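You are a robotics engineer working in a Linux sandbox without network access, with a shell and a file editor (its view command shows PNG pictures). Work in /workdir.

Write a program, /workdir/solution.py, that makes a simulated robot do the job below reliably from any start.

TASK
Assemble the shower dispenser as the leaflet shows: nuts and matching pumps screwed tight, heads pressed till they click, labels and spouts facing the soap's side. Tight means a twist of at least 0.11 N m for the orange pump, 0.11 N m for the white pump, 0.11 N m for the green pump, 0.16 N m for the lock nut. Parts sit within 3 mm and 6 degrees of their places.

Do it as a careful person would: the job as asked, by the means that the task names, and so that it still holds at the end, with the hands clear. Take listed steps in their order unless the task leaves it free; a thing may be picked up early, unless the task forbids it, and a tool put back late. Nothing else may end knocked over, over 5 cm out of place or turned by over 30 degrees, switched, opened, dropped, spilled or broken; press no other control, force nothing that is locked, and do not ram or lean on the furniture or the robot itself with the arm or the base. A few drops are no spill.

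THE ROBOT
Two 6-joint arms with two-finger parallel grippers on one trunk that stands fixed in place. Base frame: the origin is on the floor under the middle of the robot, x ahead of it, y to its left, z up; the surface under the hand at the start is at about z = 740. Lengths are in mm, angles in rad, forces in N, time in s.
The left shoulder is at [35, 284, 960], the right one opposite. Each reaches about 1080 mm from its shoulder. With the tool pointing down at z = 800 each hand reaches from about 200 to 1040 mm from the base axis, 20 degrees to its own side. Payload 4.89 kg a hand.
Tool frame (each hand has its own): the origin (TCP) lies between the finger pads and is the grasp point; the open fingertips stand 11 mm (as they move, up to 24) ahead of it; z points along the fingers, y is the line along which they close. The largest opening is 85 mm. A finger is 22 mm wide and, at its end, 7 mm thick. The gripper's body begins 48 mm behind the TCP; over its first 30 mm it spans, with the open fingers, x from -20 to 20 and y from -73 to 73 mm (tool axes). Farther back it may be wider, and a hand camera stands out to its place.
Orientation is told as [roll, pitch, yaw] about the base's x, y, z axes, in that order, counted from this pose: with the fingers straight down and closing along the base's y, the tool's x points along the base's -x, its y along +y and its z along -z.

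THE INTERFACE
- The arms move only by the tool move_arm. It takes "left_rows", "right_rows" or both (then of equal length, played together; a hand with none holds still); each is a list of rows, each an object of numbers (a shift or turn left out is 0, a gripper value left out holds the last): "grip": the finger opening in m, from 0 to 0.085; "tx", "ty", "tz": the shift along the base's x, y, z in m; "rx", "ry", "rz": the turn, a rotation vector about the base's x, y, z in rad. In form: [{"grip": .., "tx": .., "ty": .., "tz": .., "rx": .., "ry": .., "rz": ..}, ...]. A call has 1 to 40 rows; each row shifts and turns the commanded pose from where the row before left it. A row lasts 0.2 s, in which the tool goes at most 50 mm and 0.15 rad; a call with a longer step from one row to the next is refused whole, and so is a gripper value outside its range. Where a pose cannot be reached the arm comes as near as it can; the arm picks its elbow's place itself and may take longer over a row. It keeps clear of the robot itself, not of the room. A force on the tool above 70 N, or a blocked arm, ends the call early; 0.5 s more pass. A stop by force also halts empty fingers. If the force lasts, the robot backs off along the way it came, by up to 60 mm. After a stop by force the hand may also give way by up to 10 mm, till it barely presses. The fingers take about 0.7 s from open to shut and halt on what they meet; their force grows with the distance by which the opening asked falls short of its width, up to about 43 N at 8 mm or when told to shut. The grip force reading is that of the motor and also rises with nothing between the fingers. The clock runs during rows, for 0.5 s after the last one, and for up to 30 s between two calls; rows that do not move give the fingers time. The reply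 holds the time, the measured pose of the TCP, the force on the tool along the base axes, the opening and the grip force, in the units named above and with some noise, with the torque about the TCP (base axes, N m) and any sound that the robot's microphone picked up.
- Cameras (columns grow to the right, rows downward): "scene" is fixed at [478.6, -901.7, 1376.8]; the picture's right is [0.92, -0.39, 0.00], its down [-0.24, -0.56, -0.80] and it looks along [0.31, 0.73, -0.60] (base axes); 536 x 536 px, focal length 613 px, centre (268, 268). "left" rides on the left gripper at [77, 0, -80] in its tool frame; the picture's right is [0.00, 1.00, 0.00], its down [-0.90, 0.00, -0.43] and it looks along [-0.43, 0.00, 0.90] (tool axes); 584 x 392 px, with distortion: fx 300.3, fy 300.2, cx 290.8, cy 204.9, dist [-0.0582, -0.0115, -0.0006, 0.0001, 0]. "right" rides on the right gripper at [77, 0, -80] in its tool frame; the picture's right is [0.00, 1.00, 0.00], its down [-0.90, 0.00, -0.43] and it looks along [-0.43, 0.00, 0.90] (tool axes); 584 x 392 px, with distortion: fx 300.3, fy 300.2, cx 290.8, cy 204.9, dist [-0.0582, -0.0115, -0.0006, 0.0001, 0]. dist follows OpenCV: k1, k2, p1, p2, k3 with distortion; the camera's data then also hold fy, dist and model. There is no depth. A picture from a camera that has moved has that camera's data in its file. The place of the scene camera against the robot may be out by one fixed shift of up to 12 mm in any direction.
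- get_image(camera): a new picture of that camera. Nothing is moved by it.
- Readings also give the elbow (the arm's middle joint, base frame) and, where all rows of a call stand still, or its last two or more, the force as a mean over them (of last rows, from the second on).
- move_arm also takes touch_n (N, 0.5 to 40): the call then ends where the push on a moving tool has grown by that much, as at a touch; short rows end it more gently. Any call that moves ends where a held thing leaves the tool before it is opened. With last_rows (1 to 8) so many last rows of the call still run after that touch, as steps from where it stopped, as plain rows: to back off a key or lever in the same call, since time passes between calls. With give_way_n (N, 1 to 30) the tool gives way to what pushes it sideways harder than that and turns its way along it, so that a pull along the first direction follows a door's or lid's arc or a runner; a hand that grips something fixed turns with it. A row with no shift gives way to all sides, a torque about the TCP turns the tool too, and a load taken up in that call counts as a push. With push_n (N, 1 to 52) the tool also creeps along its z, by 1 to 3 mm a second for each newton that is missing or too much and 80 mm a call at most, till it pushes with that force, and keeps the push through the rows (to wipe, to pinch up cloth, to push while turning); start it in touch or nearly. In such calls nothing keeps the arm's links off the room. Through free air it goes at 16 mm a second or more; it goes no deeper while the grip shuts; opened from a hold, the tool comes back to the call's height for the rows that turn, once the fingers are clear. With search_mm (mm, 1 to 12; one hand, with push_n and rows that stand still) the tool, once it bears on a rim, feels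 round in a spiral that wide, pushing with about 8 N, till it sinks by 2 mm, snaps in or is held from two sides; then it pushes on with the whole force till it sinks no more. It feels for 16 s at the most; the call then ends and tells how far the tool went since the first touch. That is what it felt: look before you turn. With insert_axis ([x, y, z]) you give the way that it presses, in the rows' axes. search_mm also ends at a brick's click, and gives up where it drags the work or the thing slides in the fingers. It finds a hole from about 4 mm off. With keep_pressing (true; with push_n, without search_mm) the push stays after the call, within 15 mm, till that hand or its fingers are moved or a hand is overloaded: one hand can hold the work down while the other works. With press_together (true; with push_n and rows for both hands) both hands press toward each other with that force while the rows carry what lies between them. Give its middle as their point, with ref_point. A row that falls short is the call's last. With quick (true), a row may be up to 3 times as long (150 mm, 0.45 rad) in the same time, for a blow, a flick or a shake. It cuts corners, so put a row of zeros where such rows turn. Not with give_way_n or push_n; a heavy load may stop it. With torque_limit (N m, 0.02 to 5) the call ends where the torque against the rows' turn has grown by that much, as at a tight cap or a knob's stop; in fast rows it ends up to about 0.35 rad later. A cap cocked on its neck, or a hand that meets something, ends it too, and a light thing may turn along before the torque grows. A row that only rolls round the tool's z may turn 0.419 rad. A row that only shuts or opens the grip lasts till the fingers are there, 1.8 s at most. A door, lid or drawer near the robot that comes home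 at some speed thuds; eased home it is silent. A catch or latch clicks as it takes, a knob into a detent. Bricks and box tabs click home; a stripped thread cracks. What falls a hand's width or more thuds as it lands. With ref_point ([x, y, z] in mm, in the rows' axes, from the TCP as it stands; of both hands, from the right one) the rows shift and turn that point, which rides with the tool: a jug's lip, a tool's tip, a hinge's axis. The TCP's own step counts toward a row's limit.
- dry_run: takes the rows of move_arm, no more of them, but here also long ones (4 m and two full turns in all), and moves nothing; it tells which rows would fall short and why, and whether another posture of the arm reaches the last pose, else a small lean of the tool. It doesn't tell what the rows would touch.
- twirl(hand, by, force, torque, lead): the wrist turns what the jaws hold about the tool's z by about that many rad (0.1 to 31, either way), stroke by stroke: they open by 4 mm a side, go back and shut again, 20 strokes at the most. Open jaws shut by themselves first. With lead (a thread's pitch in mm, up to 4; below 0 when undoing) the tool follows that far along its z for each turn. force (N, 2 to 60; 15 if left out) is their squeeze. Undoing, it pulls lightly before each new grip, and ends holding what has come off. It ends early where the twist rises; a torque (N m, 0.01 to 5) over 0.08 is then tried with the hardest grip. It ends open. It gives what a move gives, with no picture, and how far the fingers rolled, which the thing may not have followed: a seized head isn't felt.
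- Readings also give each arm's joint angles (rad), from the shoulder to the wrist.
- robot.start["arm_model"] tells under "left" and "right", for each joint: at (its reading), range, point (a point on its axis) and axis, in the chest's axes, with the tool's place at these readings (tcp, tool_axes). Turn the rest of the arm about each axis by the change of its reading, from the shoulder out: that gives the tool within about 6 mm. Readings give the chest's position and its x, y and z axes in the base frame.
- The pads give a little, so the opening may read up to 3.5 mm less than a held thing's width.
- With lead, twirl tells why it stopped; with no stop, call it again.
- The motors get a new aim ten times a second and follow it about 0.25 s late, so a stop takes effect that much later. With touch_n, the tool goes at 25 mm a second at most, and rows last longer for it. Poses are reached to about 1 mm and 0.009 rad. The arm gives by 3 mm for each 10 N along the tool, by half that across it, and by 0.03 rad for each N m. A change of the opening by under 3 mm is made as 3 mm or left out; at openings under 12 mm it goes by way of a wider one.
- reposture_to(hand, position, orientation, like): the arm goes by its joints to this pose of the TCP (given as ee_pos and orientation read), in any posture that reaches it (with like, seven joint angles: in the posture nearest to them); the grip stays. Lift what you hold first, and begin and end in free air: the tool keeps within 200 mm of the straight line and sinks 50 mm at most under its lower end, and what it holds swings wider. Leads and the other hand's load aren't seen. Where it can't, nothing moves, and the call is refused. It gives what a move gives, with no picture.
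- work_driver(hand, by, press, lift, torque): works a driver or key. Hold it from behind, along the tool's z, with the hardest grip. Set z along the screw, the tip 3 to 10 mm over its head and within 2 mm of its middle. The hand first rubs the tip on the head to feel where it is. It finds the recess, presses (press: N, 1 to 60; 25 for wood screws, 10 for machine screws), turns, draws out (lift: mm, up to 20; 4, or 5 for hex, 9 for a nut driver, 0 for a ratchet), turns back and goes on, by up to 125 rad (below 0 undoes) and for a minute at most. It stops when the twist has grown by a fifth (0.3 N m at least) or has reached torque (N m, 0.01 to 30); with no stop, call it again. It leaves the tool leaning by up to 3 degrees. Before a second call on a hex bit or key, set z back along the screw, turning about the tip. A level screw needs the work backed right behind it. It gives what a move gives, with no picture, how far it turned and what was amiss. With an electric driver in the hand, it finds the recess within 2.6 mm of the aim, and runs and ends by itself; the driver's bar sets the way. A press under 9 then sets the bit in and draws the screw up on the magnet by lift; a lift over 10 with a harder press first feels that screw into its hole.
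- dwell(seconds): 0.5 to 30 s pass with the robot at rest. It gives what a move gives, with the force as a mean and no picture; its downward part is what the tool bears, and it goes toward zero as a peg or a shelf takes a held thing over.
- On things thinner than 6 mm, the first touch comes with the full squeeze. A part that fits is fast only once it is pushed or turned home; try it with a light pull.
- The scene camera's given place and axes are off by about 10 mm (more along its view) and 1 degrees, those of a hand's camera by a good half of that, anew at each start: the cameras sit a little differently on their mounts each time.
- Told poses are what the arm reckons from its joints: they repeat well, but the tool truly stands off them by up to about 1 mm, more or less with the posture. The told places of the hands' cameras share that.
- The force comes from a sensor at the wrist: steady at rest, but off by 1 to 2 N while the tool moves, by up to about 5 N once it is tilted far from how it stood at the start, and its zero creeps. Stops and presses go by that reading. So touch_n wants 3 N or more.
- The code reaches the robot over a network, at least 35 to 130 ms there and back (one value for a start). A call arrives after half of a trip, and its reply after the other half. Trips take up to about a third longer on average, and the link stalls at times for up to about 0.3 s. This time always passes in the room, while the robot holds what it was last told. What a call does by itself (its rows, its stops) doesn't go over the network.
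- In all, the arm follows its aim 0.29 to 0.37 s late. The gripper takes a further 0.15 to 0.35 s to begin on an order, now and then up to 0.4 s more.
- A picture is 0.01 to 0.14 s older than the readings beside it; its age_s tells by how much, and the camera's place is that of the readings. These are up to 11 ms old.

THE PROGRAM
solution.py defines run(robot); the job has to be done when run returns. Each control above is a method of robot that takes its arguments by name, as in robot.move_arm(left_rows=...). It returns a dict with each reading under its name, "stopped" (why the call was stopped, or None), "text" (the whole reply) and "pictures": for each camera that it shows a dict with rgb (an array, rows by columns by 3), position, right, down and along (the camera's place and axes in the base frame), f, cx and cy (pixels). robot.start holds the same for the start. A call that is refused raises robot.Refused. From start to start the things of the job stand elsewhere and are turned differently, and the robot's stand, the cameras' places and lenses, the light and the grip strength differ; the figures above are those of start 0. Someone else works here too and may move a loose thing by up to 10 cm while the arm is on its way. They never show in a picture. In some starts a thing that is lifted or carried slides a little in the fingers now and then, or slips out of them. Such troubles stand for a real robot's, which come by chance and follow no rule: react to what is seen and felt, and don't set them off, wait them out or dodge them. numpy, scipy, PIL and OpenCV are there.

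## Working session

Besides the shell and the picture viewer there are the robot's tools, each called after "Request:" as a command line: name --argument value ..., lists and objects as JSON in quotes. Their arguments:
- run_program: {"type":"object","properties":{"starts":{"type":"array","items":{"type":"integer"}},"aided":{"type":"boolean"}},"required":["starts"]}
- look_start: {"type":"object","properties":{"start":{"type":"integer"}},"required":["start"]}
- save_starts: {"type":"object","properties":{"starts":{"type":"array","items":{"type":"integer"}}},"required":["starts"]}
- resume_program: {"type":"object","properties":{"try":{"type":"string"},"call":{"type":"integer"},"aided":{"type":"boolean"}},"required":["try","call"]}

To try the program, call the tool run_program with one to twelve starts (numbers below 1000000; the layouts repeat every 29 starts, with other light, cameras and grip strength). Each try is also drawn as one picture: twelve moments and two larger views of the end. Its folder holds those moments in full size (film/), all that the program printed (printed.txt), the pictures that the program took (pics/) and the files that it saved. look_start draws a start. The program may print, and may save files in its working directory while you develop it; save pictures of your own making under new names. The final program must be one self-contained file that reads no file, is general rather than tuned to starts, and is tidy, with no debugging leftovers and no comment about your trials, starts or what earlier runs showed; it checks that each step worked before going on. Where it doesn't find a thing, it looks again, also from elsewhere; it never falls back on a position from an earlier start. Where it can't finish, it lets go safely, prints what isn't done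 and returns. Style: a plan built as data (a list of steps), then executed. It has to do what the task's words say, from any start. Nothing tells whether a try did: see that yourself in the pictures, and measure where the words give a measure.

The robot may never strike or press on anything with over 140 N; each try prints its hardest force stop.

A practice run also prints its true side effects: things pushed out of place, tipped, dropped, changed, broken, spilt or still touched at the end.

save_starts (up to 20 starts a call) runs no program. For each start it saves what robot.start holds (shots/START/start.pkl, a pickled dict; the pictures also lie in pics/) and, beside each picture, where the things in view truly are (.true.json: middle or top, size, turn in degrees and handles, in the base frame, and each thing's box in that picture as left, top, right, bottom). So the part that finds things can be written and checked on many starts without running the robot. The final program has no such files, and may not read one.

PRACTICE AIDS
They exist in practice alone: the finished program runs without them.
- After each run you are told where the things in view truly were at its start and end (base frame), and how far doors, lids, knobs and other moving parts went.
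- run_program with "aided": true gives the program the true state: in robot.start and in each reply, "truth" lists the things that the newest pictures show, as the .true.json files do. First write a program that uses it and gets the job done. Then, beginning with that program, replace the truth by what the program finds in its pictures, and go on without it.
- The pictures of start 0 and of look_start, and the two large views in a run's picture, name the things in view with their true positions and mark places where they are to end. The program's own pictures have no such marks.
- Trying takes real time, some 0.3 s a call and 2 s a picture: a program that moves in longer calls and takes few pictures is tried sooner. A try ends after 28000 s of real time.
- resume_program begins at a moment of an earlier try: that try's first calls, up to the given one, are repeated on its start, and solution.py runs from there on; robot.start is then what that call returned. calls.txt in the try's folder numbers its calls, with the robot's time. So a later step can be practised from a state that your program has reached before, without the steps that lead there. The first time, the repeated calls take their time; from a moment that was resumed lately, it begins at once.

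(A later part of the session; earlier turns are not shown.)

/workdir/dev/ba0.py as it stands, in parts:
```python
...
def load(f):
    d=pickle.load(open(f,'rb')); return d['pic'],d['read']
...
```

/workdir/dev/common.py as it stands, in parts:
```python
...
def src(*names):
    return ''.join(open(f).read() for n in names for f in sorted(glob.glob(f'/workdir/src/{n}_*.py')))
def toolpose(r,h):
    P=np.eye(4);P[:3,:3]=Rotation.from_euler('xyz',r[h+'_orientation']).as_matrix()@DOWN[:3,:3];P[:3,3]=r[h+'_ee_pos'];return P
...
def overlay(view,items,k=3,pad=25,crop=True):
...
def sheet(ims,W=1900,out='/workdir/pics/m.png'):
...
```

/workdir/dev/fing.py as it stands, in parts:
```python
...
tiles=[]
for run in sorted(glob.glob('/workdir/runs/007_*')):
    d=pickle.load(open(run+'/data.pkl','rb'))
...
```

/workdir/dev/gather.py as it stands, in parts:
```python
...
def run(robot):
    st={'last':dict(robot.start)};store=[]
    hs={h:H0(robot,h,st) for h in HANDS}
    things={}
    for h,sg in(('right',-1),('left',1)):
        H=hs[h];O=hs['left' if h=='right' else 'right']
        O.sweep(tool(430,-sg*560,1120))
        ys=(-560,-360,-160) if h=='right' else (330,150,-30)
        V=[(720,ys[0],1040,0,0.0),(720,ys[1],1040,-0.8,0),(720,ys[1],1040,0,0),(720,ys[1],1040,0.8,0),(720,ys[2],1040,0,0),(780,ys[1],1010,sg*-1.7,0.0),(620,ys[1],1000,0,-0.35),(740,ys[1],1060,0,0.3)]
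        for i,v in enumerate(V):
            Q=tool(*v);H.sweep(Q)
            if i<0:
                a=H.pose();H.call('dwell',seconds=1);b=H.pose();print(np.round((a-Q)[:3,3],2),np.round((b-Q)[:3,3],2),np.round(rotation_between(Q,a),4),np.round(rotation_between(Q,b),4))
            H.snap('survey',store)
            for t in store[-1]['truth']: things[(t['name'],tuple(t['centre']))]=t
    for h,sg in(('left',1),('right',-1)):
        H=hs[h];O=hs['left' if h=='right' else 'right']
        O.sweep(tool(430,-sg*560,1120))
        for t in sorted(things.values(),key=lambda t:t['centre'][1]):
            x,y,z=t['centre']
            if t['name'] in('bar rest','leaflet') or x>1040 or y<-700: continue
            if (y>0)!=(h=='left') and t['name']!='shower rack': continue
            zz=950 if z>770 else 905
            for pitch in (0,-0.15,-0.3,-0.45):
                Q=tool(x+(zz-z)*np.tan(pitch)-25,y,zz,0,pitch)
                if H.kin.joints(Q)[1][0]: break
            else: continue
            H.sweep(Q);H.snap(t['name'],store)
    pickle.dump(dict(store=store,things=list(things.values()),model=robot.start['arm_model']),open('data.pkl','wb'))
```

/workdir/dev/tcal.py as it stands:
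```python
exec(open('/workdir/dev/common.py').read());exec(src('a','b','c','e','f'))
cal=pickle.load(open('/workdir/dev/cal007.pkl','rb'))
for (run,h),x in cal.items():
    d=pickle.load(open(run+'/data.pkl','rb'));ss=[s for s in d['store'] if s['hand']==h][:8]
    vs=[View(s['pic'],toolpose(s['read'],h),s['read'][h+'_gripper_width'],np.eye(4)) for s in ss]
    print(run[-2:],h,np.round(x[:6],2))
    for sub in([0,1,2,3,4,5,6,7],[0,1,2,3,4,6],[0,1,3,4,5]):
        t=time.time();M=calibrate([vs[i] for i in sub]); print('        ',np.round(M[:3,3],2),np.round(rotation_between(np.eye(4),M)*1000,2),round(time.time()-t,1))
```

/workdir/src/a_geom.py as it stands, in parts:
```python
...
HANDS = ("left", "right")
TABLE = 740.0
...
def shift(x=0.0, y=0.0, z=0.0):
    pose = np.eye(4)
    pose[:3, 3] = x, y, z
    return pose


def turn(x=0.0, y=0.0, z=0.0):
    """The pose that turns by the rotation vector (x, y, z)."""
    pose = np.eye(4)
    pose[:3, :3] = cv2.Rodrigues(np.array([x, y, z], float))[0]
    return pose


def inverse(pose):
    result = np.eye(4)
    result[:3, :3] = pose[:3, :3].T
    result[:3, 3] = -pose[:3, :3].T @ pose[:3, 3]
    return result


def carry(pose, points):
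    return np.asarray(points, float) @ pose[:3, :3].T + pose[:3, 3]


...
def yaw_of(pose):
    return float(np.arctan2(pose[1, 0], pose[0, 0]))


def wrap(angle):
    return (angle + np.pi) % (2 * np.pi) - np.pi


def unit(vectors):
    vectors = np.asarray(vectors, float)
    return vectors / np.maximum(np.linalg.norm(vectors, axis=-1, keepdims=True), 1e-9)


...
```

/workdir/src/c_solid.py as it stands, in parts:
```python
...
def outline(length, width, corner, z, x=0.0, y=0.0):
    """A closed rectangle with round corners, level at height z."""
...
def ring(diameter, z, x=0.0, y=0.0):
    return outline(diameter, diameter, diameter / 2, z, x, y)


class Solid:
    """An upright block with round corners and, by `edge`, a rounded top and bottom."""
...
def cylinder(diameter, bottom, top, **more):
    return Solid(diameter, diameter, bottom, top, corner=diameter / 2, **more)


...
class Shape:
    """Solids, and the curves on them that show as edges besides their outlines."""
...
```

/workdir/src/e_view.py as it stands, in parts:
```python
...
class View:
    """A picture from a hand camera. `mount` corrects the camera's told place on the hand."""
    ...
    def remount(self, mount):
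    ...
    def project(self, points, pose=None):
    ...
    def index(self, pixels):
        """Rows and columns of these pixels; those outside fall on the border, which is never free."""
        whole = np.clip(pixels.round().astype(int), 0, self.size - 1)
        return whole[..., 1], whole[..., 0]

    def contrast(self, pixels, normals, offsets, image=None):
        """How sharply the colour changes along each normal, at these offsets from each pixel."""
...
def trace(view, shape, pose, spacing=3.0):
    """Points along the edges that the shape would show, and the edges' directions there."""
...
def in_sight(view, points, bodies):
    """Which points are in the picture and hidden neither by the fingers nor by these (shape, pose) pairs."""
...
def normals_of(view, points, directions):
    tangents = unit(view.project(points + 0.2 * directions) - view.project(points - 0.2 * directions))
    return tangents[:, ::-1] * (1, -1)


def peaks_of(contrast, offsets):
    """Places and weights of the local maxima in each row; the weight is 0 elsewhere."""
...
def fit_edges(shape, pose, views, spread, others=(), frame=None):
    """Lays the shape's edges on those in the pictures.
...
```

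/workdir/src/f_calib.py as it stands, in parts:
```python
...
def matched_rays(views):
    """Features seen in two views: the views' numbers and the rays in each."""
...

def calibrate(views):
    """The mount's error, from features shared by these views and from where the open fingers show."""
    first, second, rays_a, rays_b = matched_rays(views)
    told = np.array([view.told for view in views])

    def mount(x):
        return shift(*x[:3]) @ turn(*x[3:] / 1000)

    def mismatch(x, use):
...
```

```bash
cd /workdir; python3 - <<'E'
s=open('src/f_calib.py').read()
i=s.index('def calibrate(views):')
s=s[:i]+'''def finger_marks(views, camera):
    """Points on the fingers' edges, the pixels at which they show, and the edges' outward normals."""
    view, half = views[0], np.mean([v.opening for v in views]) / 2
    backlit = np.sort([v.smooth for v in views], 0)[-3:].mean(0)
    edges = [carry(view.tool, (np.linspace(*ends, 9) + (0, half, 0)) * (1, side, 1))
             for ends in FINGER_EDGES for side in (1, -1)]
    points = np.vstack(edges)
    normals = normals_of(view, points, np.repeat([unit(edge[-1] - edge[0]) for edge in edges], 9, 0))
    pads = [carry(view.tool, (0, side * (half + 2), -5)) for _ in FINGER_EDGES for side in (1, -1)]
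    normals *= np.sign(((view.project(points) - view.project(np.repeat(pads, 9, 0))) * normals).sum(1))[:, None]
    shifts = np.array(list(itertools.product(np.arange(-16, 16.1, 1.0), repeat=3)))
    pixels = view.project(points - shifts[:, None], camera)
    light = np.log(backlit.mean(2) + 10)
    step = light[view.index(pixels + 3 * normals)] - light[view.index(pixels - 3 * normals)]
    pixels = pixels[np.tanh(step).sum(1).argmax()]
    offsets = np.arange(-6, 6.1, 0.5)
    places, weights = peaks_of(view.contrast(pixels, normals, offsets, backlit), offsets)
    seen = np.median(places[np.arange(len(points)), weights.argmax(1)].reshape(-1, 9), 1)
    return points, pixels + normals * np.repeat(seen, 9)[:, None], normals


def calibrate(views):
    """The mount's error, from features shared by these views and from where the open fingers show."""
    first, second, rays_a, rays_b = matched_rays(views)
    told = np.array([view.told for view in views])
    camera = views[0].tool @ np.mean([inverse(view.tool) @ view.told for view in views], 0)
    points, pixels, normals = finger_marks(views, camera)

    def mount(x):
        return shift(*x[:3]) @ turn(*x[3:] / 1000)

    def errors(x):
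        """In pixels: how far matched rays miss each other, and how far the fingers are off."""
        poses = told @ mount(x)
        a, b = poses[first], poses[second]
        ray_a, ray_b = (np.einsum("nij,nj->ni", p[:, :3, :3], rays) for p, rays in ((a, rays_a), (b, rays_b)))
        base = b[:, :3, 3] - a[:, :3, 3]
        plane_a, plane_b = np.cross(base, ray_b), np.cross(base, ray_a)
        slope = sum((np.einsum("nij,ni->nj", p[:, :3, :2], plane) ** 2).sum(1)
                    for p, plane in ((a, plane_a), (b, plane_b)))
        return (views[0].focal[0] * (ray_a * plane_a).sum(1) / np.sqrt(slope + 1e-9),
                ((views[0].project(points, camera @ mount(x)) - pixels) * normals).sum(1))

    def weighted(x, weights):
        miss, off = errors(x)
        return np.r_[weights * miss, 1.5 * off, x / 10]

    x = least_squares(weighted, np.zeros(6), args=(0.0,), method="lm").x
    for scale in (6, 4, 2, 1, 0.6, 0.4, 0.4):
        x = least_squares(weighted, x, args=(1 / (1 + (errors(x)[0] / scale) ** 2),), method="lm").x
    return mount(x)
'''
open('src/f_calib.py','w').write(s)
E
python3 dev/tcal.py
```

```text
29 left [ 5.23 -4.71 -7.31 -8.4   4.64 -2.9 ]
         [ 4.67 -4.41 -7.07] [-8.03  5.69 -3.42] 1.3
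         [ 4.64 -4.37 -7.13] [-7.9   5.58 -3.68] 0.8
         [ 4.74 -4.33 -7.04] [-7.55  5.45 -2.99] 0.7
29 right [-5.16 -1.21  2.8   0.34 -0.33  3.45]
         [-5.56 -1.48  2.8 ] [-0.24  0.27  4.97] 0.8
         [-5.89 -1.71  2.93] [-1.25  1.7   2.37] 0.7
         [-5.89 -1.8   2.89] [-1.75  1.83  2.97] 0.7
30 left [-0.65 -0.19 -3.19  2.64  1.64  1.92]
         [-0.15 -0.71 -2.43] [1.65 1.22 0.76] 1.0
         [-0.   -0.73 -2.38] [1.36 0.37 1.66] 0.8
         [-0.1 -0.7 -2.3] [1.98 1.02 1.52] 0.8
30 right [ 0.29 -1.05  0.93 -4.33 11.85  8.75]
         [ 1.26 -1.09  1.24] [-4.5  10.26  7.19] 0.8
         [ 1.46 -1.13  1.34] [-4.75  9.02  8.45] 0.7
         [ 1.39 -0.93  1.24] [-2.87  9.14  8.3 ] 0.8
31 left [-0.23 -2.1   7.85 -7.75  3.74 -3.66]
         [ 0.49 -1.97  8.4 ] [-7.18  2.73 -4.94] 1.2
         [ 0.52 -1.81  8.46] [-6.28  2.81 -5.07] 1.2
         [ 0.66 -1.88  8.45] [-6.65  1.83 -2.7 ] 0.7
31 right [ 3.72 -2.23 -5.77 -4.08  2.16 -2.99]
         [ 3.74 -2.01 -5.52] [-4.15  1.88 -0.91] 0.9
         [ 3.67 -2.2  -5.44] [-4.87  2.09 -0.84] 0.9
         [ 3.32 -2.05 -5.48] [-4.66  3.47 -3.54] 0.7
36 left [  0.73   0.3   -2.9  -11.17  -6.36  -1.92]
         [ 0.67  0.74 -2.84] [-10.63  -6.26  -1.39] 1.3
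         [ 0.67  0.69 -2.91] [-10.61  -6.14  -1.1 ] 0.9
         [ 0.73  0.78 -2.72] [-10.33  -6.6   -0.77] 0.8
36 right [-3.14 -1.63 10.09  6.83  5.69  0.95]
         [-3.27 -1.9  10.89] [6.11 6.11 1.67] 1.0
         [-3.27 -1.98 10.91] [5.31 6.25 1.64] 0.8
         [-3.22 -1.95 10.91] [5.27 5.88 2.16] 0.8
```

```bash
cd /workdir; cat > dev/meas.py <<'E'
exec(open('/workdir/dev/common.py').read());exec(src('a','b','c','e','f'))
def loadrun(run):
    d=pickle.load(open(run+'/data.pkl','rb'));V=[]
    for h in HANDS:
        ss=[s for s in d['store'] if s['hand']==h]
        vs=[View(s['pic'],toolpose(s['read'],h),s['read'][h+'_gripper_width'],np.eye(4)) for s in ss]
        M=calibrate(vs[:8])
        for v,s in zip(vs,ss): v.remount(M);v.name=s['name'];v.hand=h
        V+=vs
    return V,d['things']
def load005():
    V={}
    for h,names in (('right','rack0 rack1 rack2 rack3 rack4 rack5 pump0 pump1 pump2 nut0 nut1 hold0 hold1 bot0 bot1 bot2'),('left','bar0 bar1 dish0 dish1 soap0 soap1 head0 head1 head2')):
        vs=[]
        for n in names.split():
            d=pickle.load(open(f'/workdir/runs/005_start0/{n}.pkl','rb'));vs.append(View(d['pic'],toolpose(d['read'],h),d['read'][h+'_gripper_width'],np.eye(4)));V[n]=vs[-1]
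        M=calibrate(vs)
        for v in vs:v.remount(M)
    return V
def rack(P):
    g=type('g',(),P)
    so=[Solid(280,g.pw,0,g.pt,traced=False),Solid(280,g.wt,g.pt,g.wh,y=g.pw/2-g.wt/2,traced=False),Solid(g.tw,136-g.pw,0,g.pt,y=-g.pw/2-(136-g.pw)/2,traced=False)]
    h=g.pw/2;f=h-136
    cu=[np.array([(-140,h-g.wt,g.pt),(-140,-h,g.pt),(-g.tw/2,-h,g.pt),(-g.tw/2,f,g.pt),(g.tw/2,f,g.pt),(g.tw/2,-h,g.pt),(140,-h,g.pt),(140,h-g.wt,g.pt)]),outline(280,g.wt,0,g.wh,0,h-g.wt/2)]
    L=2*g.pitch+g.pin+2*g.pwall;W=g.pin+2*g.pwall
    cu.append(outline(L,W,0,g.ph))
    for s in(-1,1):
        so+=[cylinder(g.pd,g.pt,g.psh,x=s*g.px),cylinder(g.sd,g.psh,126,x=s*g.px),Solid(L,g.pwall,g.pt,g.ph,y=s*(g.pin+g.pwall)/2,traced=False)]
        cu.append(np.array([(s*140,h-g.wt,g.pt),(s*140,h-g.wt,g.wh)]))
        cu.append(outline(2*0+g.pitch-g.pin-2*g.pwall,g.pin,0,g.ph,s*g.pitch/2))
        a,b=g.lx/2,g.ly/2;w=g.lw
        cu.append(np.array([(s*x,g.ty+y,g.lh) for x,y in [(g.lg,b),(a,b),(a,-b),(g.lg,-b),(g.lg,-b-w),(a+w,-b-w),(a+w,b+w),(g.lg,b+w),(g.lg,b)]]))
    for k in(-1,0,1):
        cu.append(outline(g.pin,g.pin,0,g.ph,k*g.pitch))
        for s in(-1,1): so.append(Solid(g.pwall,g.pin,g.pt,g.ph,x=k*g.pitch+s*(g.pin+g.pwall)/2,traced=False))
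    return Shape(so,cu)
RP=dict(pw=64,pt=3,wt=2,wh=65,tw=94,pitch=73,pin=51,pwall=2.5,ph=17,pd=12,psh=105,sd=6,px=127,lx=78,ly=57,lw=2.5,lg=14,lh=8,ty=-68)
def truthpose(t,dz=0): return shift(t['centre'][0],t['centre'][1],TABLE+dz)@turn(z=np.radians(t['yaw']))
if __name__=='__main__':
    V=load005();sh=rack(RP);P=shift(781,-106,740)@turn(z=np.radians(-82))@shift(y=36)
    vs=[V[f'rack{i}'] for i in range(6)]
    P,q=fit_edges(sh,P,vs,(3,3,0,0,0,0.03));print(P[:3,3],np.degrees(yaw_of(P)),q)
    sheet([overlay(V[n],[(sh,P)],k) for n,k in(('rack1',3),('rack3',2),('rack4',3),('rack5',2))])
E
python3 dev/meas.py
```

```text
[ 815.74003652 -101.2713127   740.        ] -82.2606169518723 0.5042472438098681
```

View /workdir/pics/m.png

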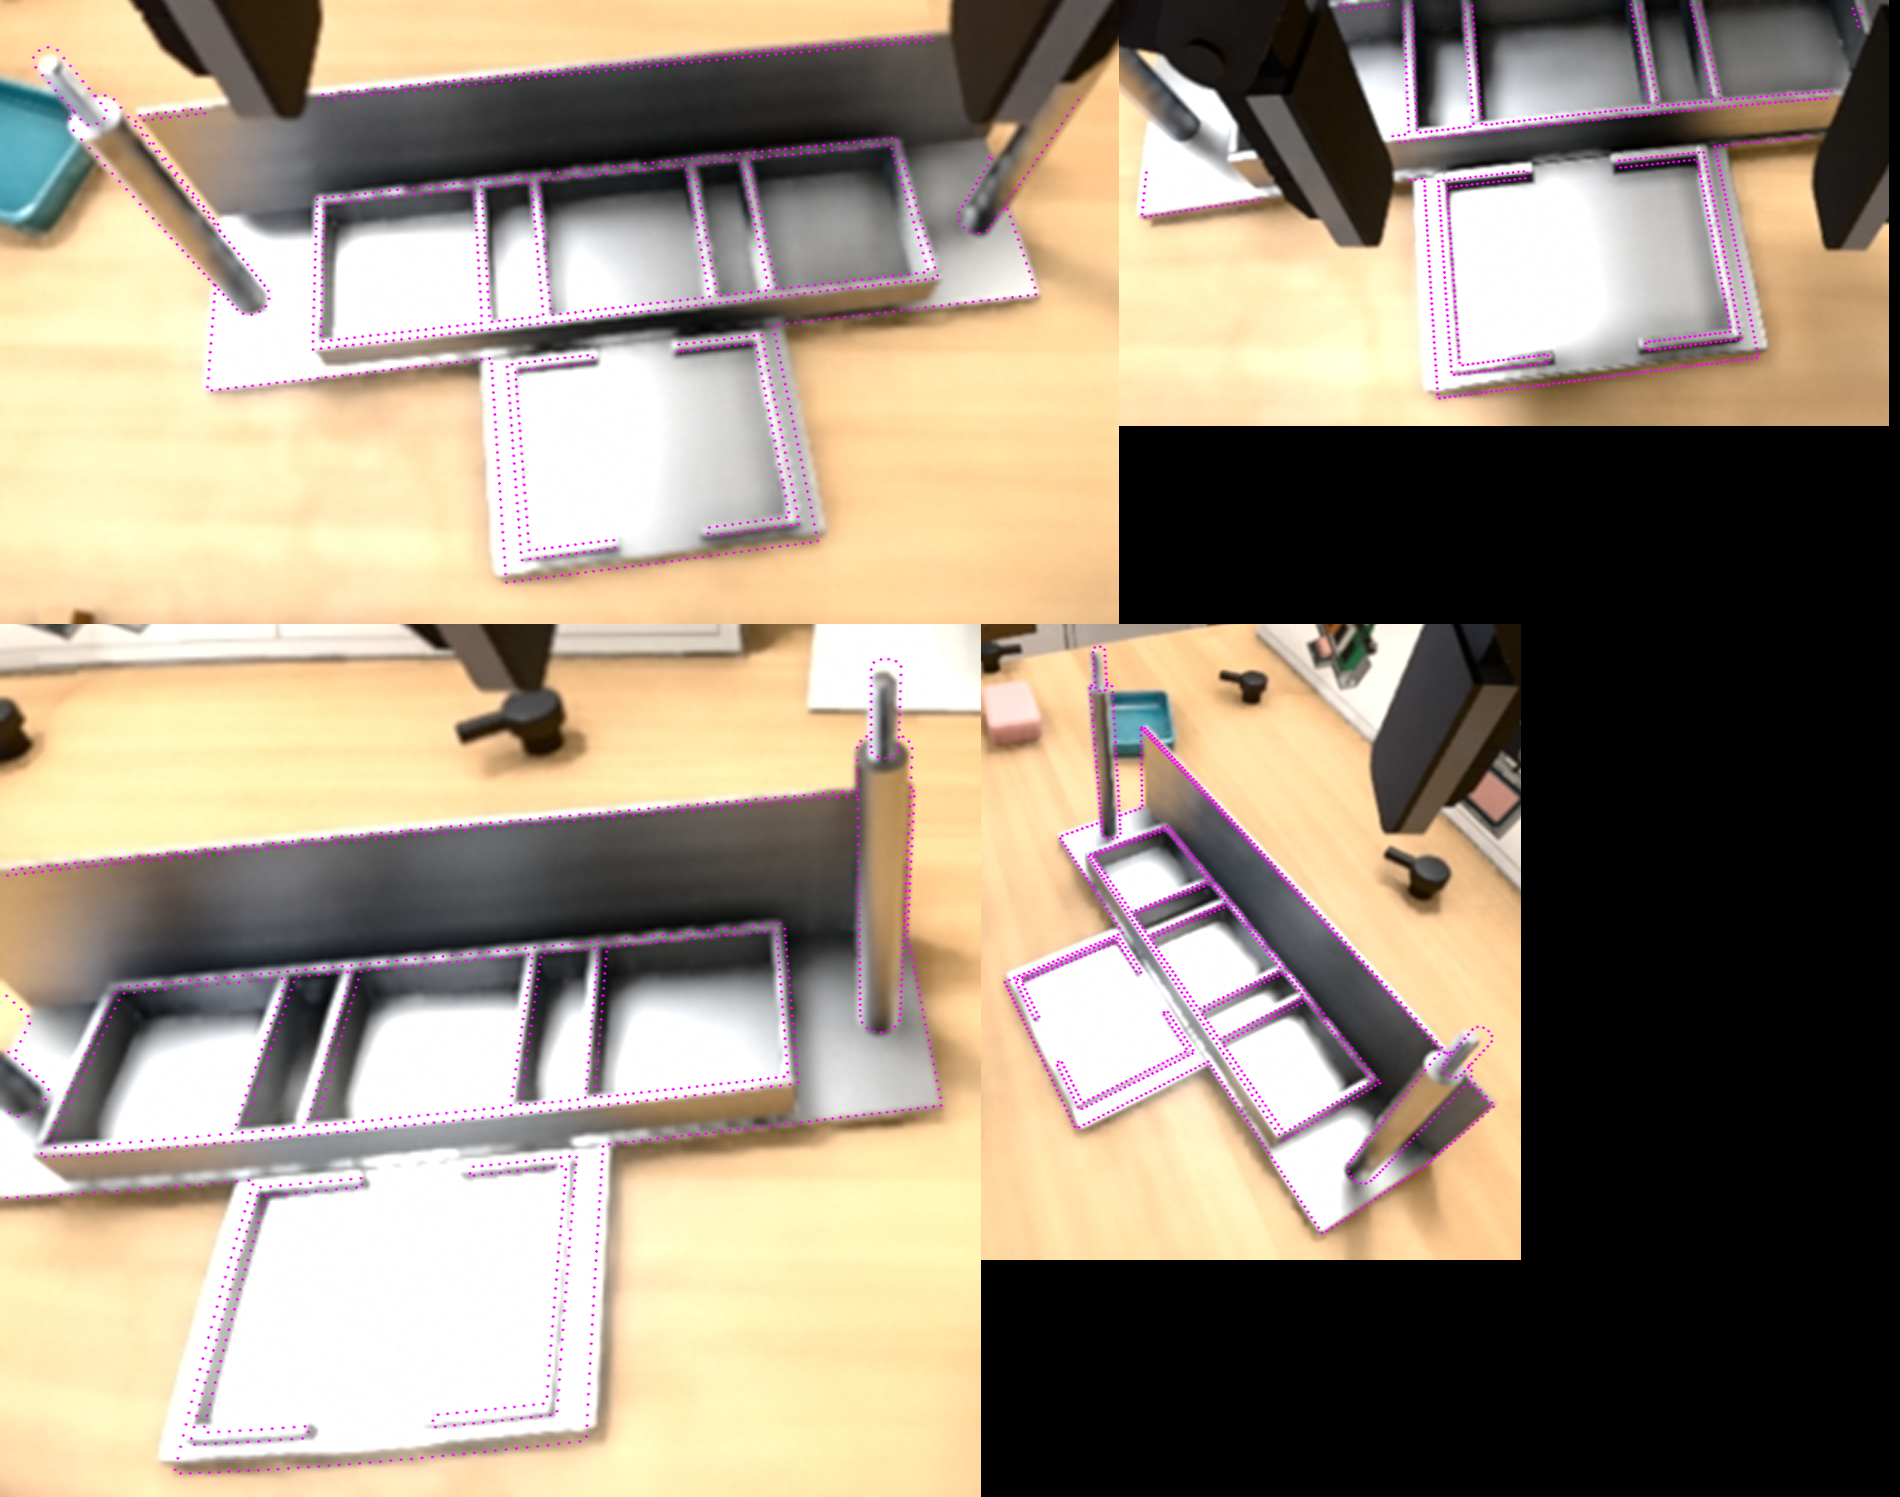

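```bash
cd /workdir; cat > dev/tune.py <<'E'
exec(open('/workdir/dev/meas.py').read().split("if __name__")[0])
def score(shape,cases,sig=0.7):
    tot=[];off=np.arange(-3,3.1,0.5)
    for pose,views in cases:
        for v in views:
            p,d=trace(v,shape,pose,2.0);s=in_sight(v,p,[(shape,pose)])
            if s.sum()<5: continue
            p,d=p[s],d[s];pl,w=peaks_of(v.contrast(v.project(p),normals_of(v,p,d),off),off)
            tot.append((w*np.exp(-0.5*(pl/sig)**2)).max(1))
    return np.concatenate(tot).mean()
def tune(make,P,cases,spread,keys=None,rounds=((2,1.0,1.2),(2,0.5,0.8),(2,0.25,0.7))):
    for n,st,sig in rounds:
        sh=make(P);cases=[(fit_edges(sh,p,v,spread)[0],v) for p,v in cases]
        for k in keys or P:
            vals=P[k]+np.arange(-n,n+1)*st;sc=[]
            for a in vals:
                try: sc.append(score(make({**P,k:a}),cases,sig))
                except Exception as e: sc.append(0)
            P[k]=float(vals[np.argmax(sc)])
        print({k:round(v,2) for k,v in P.items()},round(score(make(P),cases),3),flush=True)
    sh=make(P)
    return P,[(fit_edges(sh,p,v,spread)[0],v) for p,v in cases]
def near(V,c,dist):
    return [v for v in V if np.linalg.norm(v.eye-c)<dist and v.free[v.index(v.project(np.array(c,float)))]]
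def rack(P):
    g=type('g',(),P);h=g.pw/2;f=-g.tf;b0=g.wb-g.wt
    so=[Solid(280,g.pw,0,g.pt,traced=False),Solid(280,g.wt,g.pt,g.wh,y=g.wb-g.wt/2,traced=False),Solid(g.tw,g.tf-h,0,g.pt,y=(f-h)/2,traced=False)]
    cu=[np.array([(-140,b0,g.pt),(-140,-h,g.pt),(-g.tw/2,-h,g.pt),(-g.tw/2,f,g.pt),(g.tw/2,f,g.pt),(g.tw/2,-h,g.pt),(140,-h,g.pt),(140,b0,g.pt)]),outline(280,g.wt,0,g.wh,0,g.wb-g.wt/2)]
    L=2*g.pitch+g.pin+2*g.pwall;W=g.pin+2*g.pwall
    cu.append(outline(L,W,0,g.ph))
    for s in(-1,1):
        so+=[cylinder(g.pd,g.pt,g.psh,x=s*g.px),cylinder(g.sd,g.psh,g.st,x=s*g.px),Solid(L,g.pwall,g.pt,g.ph,y=s*(g.pin+g.pwall)/2,traced=False)]
        cu.append(np.array([(s*140,b0,g.pt),(s*140,b0,g.wh)]))
        cu.append(outline(2*0+g.pitch-g.pin-2*g.pwall,g.pin,0,g.ph,s*g.pitch/2))
        a,b=g.lx/2,g.ly/2;w=g.lw
        cu.append(np.array([(s*x,g.ty+y,g.lh) for x,y in [(g.lg,b),(a,b),(a,-b),(g.lg,-b),(g.lg,-b-w),(a+w,-b-w),(a+w,b+w),(g.lg,b+w),(g.lg,b)]]))
    for k in(-1,0,1):
        cu.append(outline(g.pin,g.pin,0,g.ph,k*g.pitch))
        for s in(-1,1): so.append(Solid(g.pwall,g.pin,g.pt,g.ph,x=k*g.pitch+s*(g.pin+g.pwall)/2,traced=False))
    return Shape(so,cu)
def bar(P):
    g=type('g',(),P)
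    return Shape([Solid(g.L,g.W,0,5,corner=g.c)],[ring(g.hd,5,k*g.pitch) for k in(-1,0,1)]+[ring(g.sd,5,k*g.px) for k in(-1,1)])
def bottle(P):
    g=type('g',(),P)
    return Shape([Solid(g.W,g.W,0,g.sh,corner=g.c,edge=min(g.e,g.c)),cylinder(g.nd,g.sh,g.top)],[ring(g.bore,g.top)])
def nut(P):
    g=type('g',(),P); return Shape([cylinder(g.d,0,g.h,traced=False)],[ring(g.d,g.h),ring(g.bore,g.h)])
def head(P):
    g=type('g',(),P); return Shape([cylinder(g.d,g.z0,g.top,edge=1.5),cylinder(g.sk,0,g.z0),Solid(g.sw,g.sl-8,g.s0,g.s1,y=-(g.sl+8)/2,corner=1,edge=1)])
def dish(P):
    g=type('g',(),P); return Shape([Solid(g.L,g.W,0,g.h,corner=g.c)],[outline(g.L-2*g.w,g.W-2*g.w,max(g.c-g.w,0),g.h),outline(g.L,g.W,g.c,g.h)])
def soap(P):
    g=type('g',(),P); return Shape([Solid(g.L,g.W,0,g.h,corner=g.c,edge=min(g.e,g.c))])
def pump(P):
    g=type('g',(),P); return Shape([cylinder(g.cd,-g.ch/2,g.ch/2,edge=1),cylinder(g.nd,g.ch/2,g.n1),cylinder(g.sd,g.n1,g.top,edge=1),cylinder(g.bd,-g.b0,-g.ch/2),cylinder(g.td,-g.tl,-g.b0)])
def holder(P):
    g=type('g',(),P); return Shape([Solid(g.L,g.W,g.z0,74,corner=g.c),Solid(g.bl,g.bw,0,g.bh,corner=2)]+[Solid(g.ww,g.wd,g.bh,g.z0,x=s*g.wx) for s in(-1,1)],[ring(g.hd,74,k*g.pitch) for k in(-1,0,1)])
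if __name__=='__main__':
  V5=load005();runs=[loadrun(r) for r in sorted(glob.glob('/workdir/runs/007_*'))]
  runs.append((list(V5.values()),runs[0][1]))
  def cases(name,f,dist): 
    out=[]
    for V,T in runs:
        for t in T:
            if name in t['name'] and t['name']!='bar rest':
                vs=near(V,t['centre'],dist)[:6]
                if vs: out.append((f(t),vs))
    return out
  S=(2,2,0,0,0,0.02);res={}
  for w in sys.argv[1:]:
    print(w)
    if w=='rack': r=tune(rack,dict(pw=64,pt=3,wt=2,wh=65,wb=32,tf=103,tw=98,pitch=73,pin=51,pwall=2.5,ph=17,pd=12,psh=104,sd=6,st=125,px=127,lx=78,ly=57,lw=2.5,lg=14,lh=9,ty=-68),cases('rack',lambda t:truthpose(t)@shift(y=35),330),S);mk=rack
    if w=='bar': r=tune(bar,dict(L=280,W=40,c=8,hd=26,pitch=73,sd=8,px=127),cases('lock bar',lambda t:truthpose(t,12),330),S);mk=bar
    if w=='bottle': r=tune(bottle,dict(W=48,sh=100,c=4,e=3,nd=22,top=126,bore=16),cases('bottle',truthpose,300),S);mk=bottle
    if w=='nut': r=tune(nut,dict(d=24,h=14,bore=6),cases('nut',truthpose,260),(2,2,0,0,0,0));mk=nut
    if w=='head': r=tune(head,dict(d=24,z0=11,top=21,sk=15,sw=7,sl=30,s0=13,s1=19),cases('head',lambda t:truthpose(t)@shift(y=9),260),S);mk=head
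    if w=='dish': r=tune(dish,dict(L=75,W=54,h=16,c=8,w=3),cases('dish',truthpose,300),S);mk=dish
    if w=='soap': r=tune(soap,dict(L=62,W=40,h=22,c=6,e=4),cases('pink',truthpose,300),S);mk=soap
    if w=='holder': r=tune(holder,dict(L=190,W=50,z0=68,c=4,bl=190,bw=70,bh=6,ww=8,wd=50,wx=90,hd=14,pitch=60),cases('holder',truthpose,330),S);mk=holder
    if w=='pump':
        cs=[]
        for p,vs in cases(' pump',lambda t:truthpose(t,14.5),280):
            best=max([p@turn(z=a)@turn(x=np.pi/2)@shift(z=20) for a in(0,np.pi)],key=lambda q:fit_edges(pump(dict(cd=29,ch=20,nd=14,n1=19,sd=8,top=28,bd=12,b0=28,td=6,tl=69)),q,vs,(3,3,0,0,0,0.02))[1]);cs.append((best,vs));print(round(np.degrees(wrap(np.arctan2(best[1,2],best[0,2])-yaw_of(p)))),end=' ')
        r=tune(pump,dict(cd=29,ch=20,nd=14,n1=19,sd=8,top=28,bd=12,b0=28,td=6,tl=69),cs,(3,3,0,0,0,0.02));mk=pump
    P,cs=r;ims=[]
    for p,vs in cs[::-1][:3]:
        v=min(vs,key=lambda v:np.linalg.norm(v.eye-p[:3,3]));ims.append(overlay(v,[(mk(P),p)],2 if w in('rack','bar','holder') else 4))
    pickle.dump(ims,open(f'/workdir/dev/ov_{w}.pkl','wb'))
E
export OMP_NUM_THREADS=1 OPENBLAS_NUM_THREADS=1; (timeout 560 python3 dev/tune.py rack > dev/t1.txt 2>&1 &) ; timeout 560 python3 dev/tune.py bar bottle nut head dish soap pump holder; cat dev/t1.txt
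```

```text
bar
{'L': 279.0, 'W': 40.0, 'c': 8.0, 'hd': 25.0, 'pitch': 72.0, 'sd': 7.0, 'px': 126.0} 0.524
{'L': 279.0, 'W': 39.5, 'c': 8.0, 'hd': 25.0, 'pitch': 72.0, 'sd': 7.5, 'px': 126.0} 0.55
{'L': 279.25, 'W': 39.5, 'c': 8.25, 'hd': 25.25, 'pitch': 72.0, 'sd': 7.75, 'px': 125.75} 0.555
bottle
{'W': 47.0, 'sh': 100.0, 'c': 3.0, 'e': 3.0, 'nd': 22.0, 'top': 126.0, 'bore': 17.0} 0.507
{'W': 47.0, 'sh': 100.0, 'c': 3.0, 'e': 3.0, 'nd': 22.0, 'top': 126.0, 'bore': 16.5} 0.529
{'W': 47.0, 'sh': 100.0, 'c': 3.0, 'e': 3.0, 'nd': 22.0, 'top': 126.25, 'bore': 16.5} 0.531
nut
{'d': 23.0, 'h': 14.0, 'bore': 6.0} 0.628
{'d': 22.5, 'h': 14.0, 'bore': 6.0} 0.701
{'d': 22.75, 'h': 14.0, 'bore': 6.0} 0.71
head
{'d': 24.0, 'z0': 11.0, 'top': 21.0, 'sk': 17.0, 'sw': 7.0, 'sl': 30.0, 's0': 13.0, 's1': 20.0} 0.58
{'d': 23.5, 'z0': 11.0, 'top': 21.0, 'sk': 16.5, 'sw': 6.5, 'sl': 29.5, 's0': 13.0, 's1': 20.0} 0.614
{'d': 23.75, 'z0': 11.0, 'top': 20.75, 'sk': 16.5, 'sw': 6.75, 'sl': 29.5, 's0': 13.25, 's1': 20.0} 0.623
dish
{'L': 74.0, 'W': 54.0, 'h': 16.0, 'c': 8.0, 'w': 3.0} 0.421
{'L': 74.0, 'W': 54.0, 'h': 16.0, 'c': 8.0, 'w': 2.5} 0.451
{'L': 74.0, 'W': 53.5, 'h': 16.0, 'c': 8.0, 'w': 2.5} 0.464
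soap
{'L': 61.0, 'W': 39.0, 'h': 22.0, 'c': 6.0, 'e': 4.0} 0.346
{'L': 60.5, 'W': 39.0, 'h': 21.5, 'c': 5.5, 'e': 4.0} 0.477
{'L': 60.5, 'W': 39.0, 'h': 21.25, 'c': 5.75, 'e': 4.0} 0.502
pump
-90 90 90 90 90 -90 90 90 90 -90 90 90 90 {'cd': 29.0, 'ch': 20.0, 'nd': 14.0, 'n1': 19.0, 'sd': 6.0, 'top': 27.0, 'bd': 10.0, 'b0': 26.0, 'td': 5.0, 'tl': 69.0} 0.144
{'cd': 28.5, 'ch': 20.5, 'nd': 14.0, 'n1': 18.5, 'sd': 6.0, 'top': 27.0, 'bd': 10.0, 'b0': 26.0, 'td': 4.5, 'tl': 69.0} 0.163
{'cd': 28.25, 'ch': 20.25, 'nd': 13.75, 'n1': 18.75, 'sd': 6.0, 'top': 27.25, 'bd': 10.0, 'b0': 26.0, 'td': 4.25, 'tl': 68.75} 0.165
holder
{'L': 189.0, 'W': 48.0, 'z0': 70.0, 'c': 6.0, 'bl': 189.0, 'bw': 69.0, 'bh': 7.0, 'ww': 7.0, 'wd': 48.0, 'wx': 90.0, 'hd': 14.0, 'pitch': 60.0} 0.261
{'L': 189.0, 'W': 47.0, 'z0': 69.5, 'c': 7.0, 'bl': 189.5, 'bw': 69.0, 'bh': 6.5, 'ww': 7.0, 'wd': 47.0, 'wx': 89.5, 'hd': 14.0, 'pitch': 60.0} 0.294
{'L': 189.5, 'W': 46.5, 'z0': 69.0, 'c': 6.75, 'bl': 189.75, 'bw': 69.25, 'bh': 6.75, 'ww': 7.5, 'wd': 46.5, 'wx': 89.75, 'hd': 14.0, 'pitch': 60.0} 0.328
rack
{'pw': 64.0, 'pt': 5.0, 'wt': 1.0, 'wh': 66.0, 'wb': 32.0, 'tf': 102.0, 'tw': 100.0, 'pitch': 73.0, 'pin': 51.0, 'pwall': 2.5, 'ph': 17.0, 'pd': 12.0, 'psh': 104.0, 'sd': 4.0, 'st': 123.0, 'px': 128.0, 'lx': 77.0, 'ly': 57.0, 'lw': 0.5, 'lg': 13.0, 'lh': 9.0, 'ty': -70.0} 0.41
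{'pw': 65.0, 'pt': 5.5, 'wt': 0.5, 'wh': 66.0, 'wb': 32.0, 'tf': 101.5, 'tw': 100.0, 'pitch': 73.0, 'pin': 51.5, 'pwall': 2.5, 'ph': 17.5, 'pd': 11.5, 'psh': 103.5, 'sd': 4.0, 'st': 122.0, 'px': 127.5, 'lx': 77.5, 'ly': 56.5, 'lw': 0.0, 'lg': 13.5, 'lh': 10.0, 'ty': -70.0} 0.453
```

```bash
cd /workdir; sleep 45; cat dev/t1.txt | tail -1; python3 - <<'E'
exec(open('/workdir/dev/common.py').read());exec(src('a'))
ims=[]
for w in 'pump bottle head nut dish soap holder'.split(): ims+=pickle.load(open(f'dev/ov_{w}.pkl','rb'))[:(3 if w in('pump','head') else 1)]
sheet(ims)
E
```

```text
{'pw': 65.0, 'pt': 5.5, 'wt': 0.25, 'wh': 65.75, 'wb': 32.25, 'tf': 101.5, 'tw': 99.75, 'pitch': 73.25, 'pin': 51.75, 'pwall': 2.5, 'ph': 17.25, 'pd': 11.75, 'psh': 103.5, 'sd': 3.75, 'st': 121.5, 'px': 127.5, 'lx': 78.0, 'ly': 56.25, 'lw': 0.0, 'lg': 14.0, 'lh': 10.25, 'ty': -70.0} 0.466
```

View /workdir/pics/m.png

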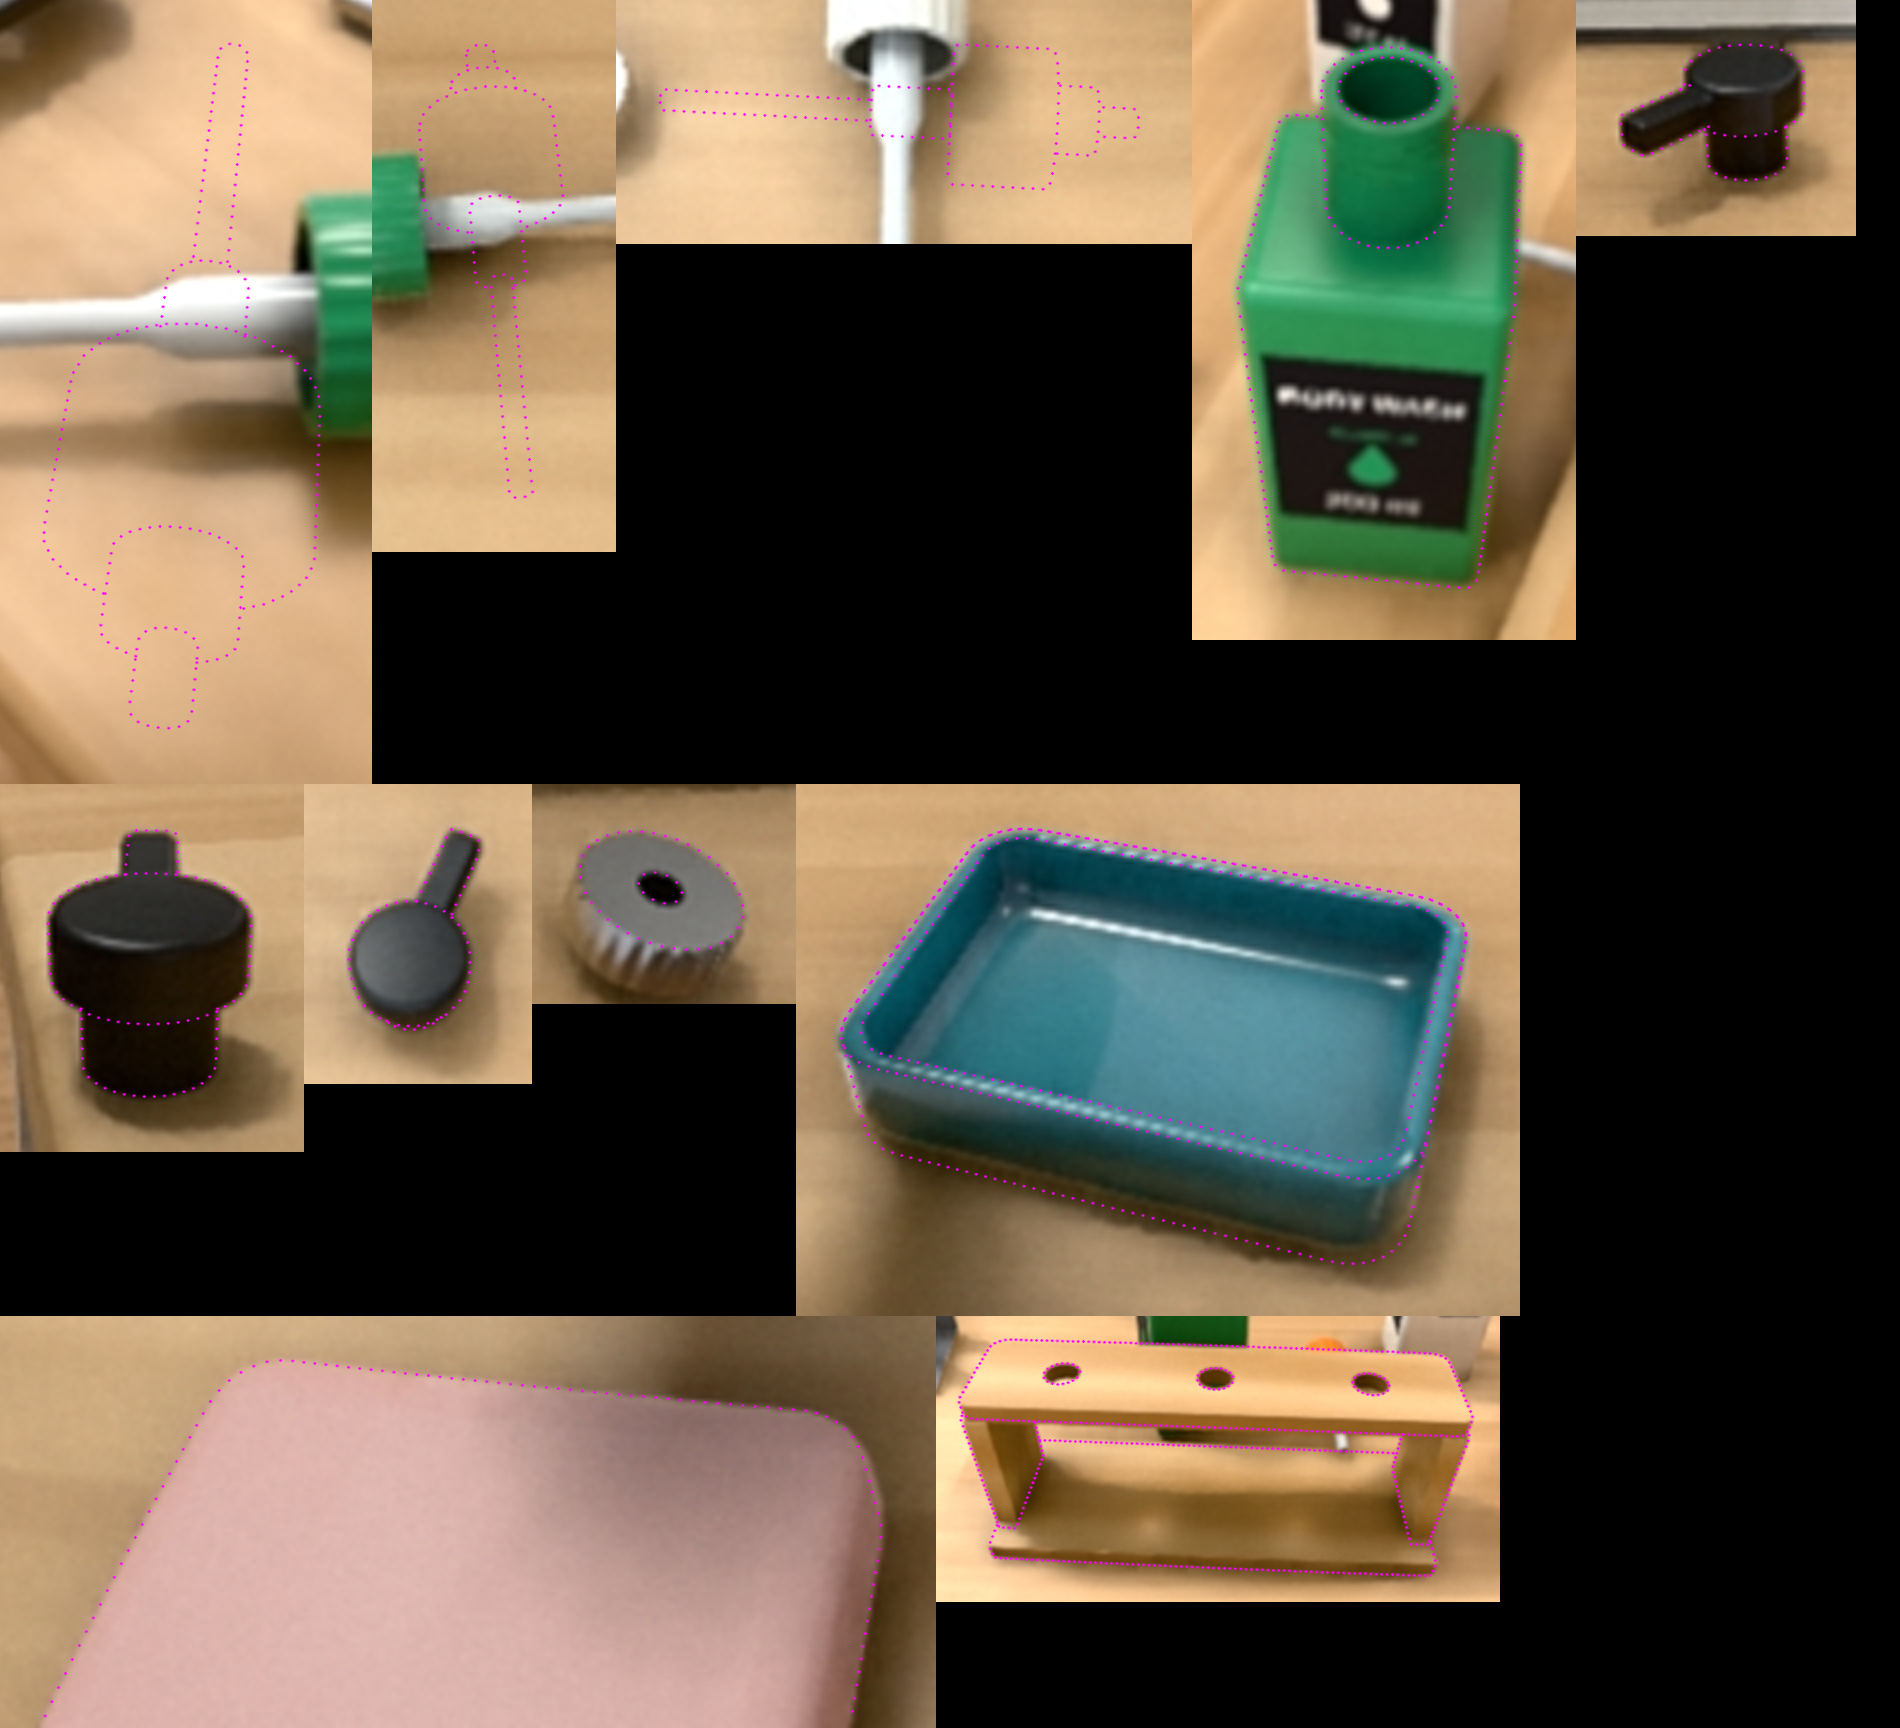

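```bash
cd /workdir; sed -i 's/for a in(0,np.pi)\]/for a in(np.pi\/2,-np.pi\/2)]/' dev/tune.py; export OMP_NUM_THREADS=1 OPENBLAS_NUM_THREADS=1
python3 - <<'E'
s=open('/workdir/dev/tune.py').read()
s=s.replace("dict(pw=64,pt=3,wt=2,wh=65,wb=32,tf=103,tw=98,pitch=73,pin=51,pwall=2.5,ph=17,pd=12,psh=104,sd=6,st=125,px=127,lx=78,ly=57,lw=2.5,lg=14,lh=9,ty=-68),cases('rack',lambda t:truthpose(t)@shift(y=35),330),S)","dict(pw=64,pt=6,wt=2,wh=66,wb=33,tf=102,tw=100,pitch=72,pin=51,pwall=2.5,ph=20,pd=12,psh=106,sd=5.5,st=125.5,px=126,lx=77,ly=56,lw=2.5,lg=14,lh=11,ty=-68),cases('rack',lambda t:truthpose(t)@shift(y=35),330),S,keys='pw pt wh wb tf tw pitch pin ph psh st px lx ly lh ty'.split(),rounds=((1,0.5,0.9),(1,0.5,0.8),(1,0.25,0.7)))")
open('/workdir/dev/tune.py','w').write(s)
E
(timeout 560 python3 dev/tune.py rack > dev/t1.txt 2>&1 &) ; timeout 560 python3 dev/tune.py pump; sleep 100; cat dev/t1.txt
```

```text
pump
-180 -180 -180 -180 0 -180 -180 -180 0 -180 -180 -180 -180 {'cd': 28.0, 'ch': 21.0, 'nd': 13.0, 'n1': 19.0, 'sd': 7.0, 'top': 28.0, 'bd': 10.0, 'b0': 26.0, 'td': 5.0, 'tl': 69.0} 0.38
{'cd': 28.0, 'ch': 21.0, 'nd': 13.5, 'n1': 19.0, 'sd': 7.0, 'top': 27.5, 'bd': 10.0, 'b0': 25.5, 'td': 5.0, 'tl': 69.0} 0.413
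{'cd': 28.25, 'ch': 21.0, 'nd': 13.25, 'n1': 19.0, 'sd': 7.25, 'top': 27.5, 'bd': 10.0, 'b0': 25.25, 'td': 5.0, 'tl': 68.75} 0.416
rack
{'pw': 63.5, 'pt': 5.5, 'wt': 2, 'wh': 66.5, 'wb': 33.5, 'tf': 101.5, 'tw': 99.5, 'pitch': 72.0, 'pin': 51.0, 'pwall': 2.5, 'ph': 20.5, 'pd': 12, 'psh': 105.5, 'sd': 5.5, 'st': 125.0, 'px': 126.5, 'lx': 77.0, 'ly': 55.5, 'lw': 2.5, 'lg': 14, 'lh': 11.0, 'ty': -68.5} 0.438
{'pw': 63.0, 'pt': 6.0, 'wt': 2, 'wh': 67.0, 'wb': 34.0, 'tf': 101.0, 'tw': 99.5, 'pitch': 72.0, 'pin': 51.0, 'pwall': 2.5, 'ph': 20.5, 'pd': 12, 'psh': 105.0, 'sd': 5.5, 'st': 124.5, 'px': 126.5, 'lx': 77.0, 'ly': 56.0, 'lw': 2.5, 'lg': 14, 'lh': 11.0, 'ty': -68.5} 0.459
{'pw': 62.75, 'pt': 5.75, 'wt': 2, 'wh': 67.25, 'wb': 34.25, 'tf': 100.75, 'tw': 99.5, 'pitch': 72.0, 'pin': 51.0, 'pwall': 2.5, 'ph': 20.75, 'pd': 12, 'psh': 105.25, 'sd': 5.5, 'st': 124.25, 'px': 126.25, 'lx': 77.25, 'ly': 56.25, 'lw': 2.5, 'lg': 14, 'lh': 11.25, 'ty': -68.75} 0.469
```

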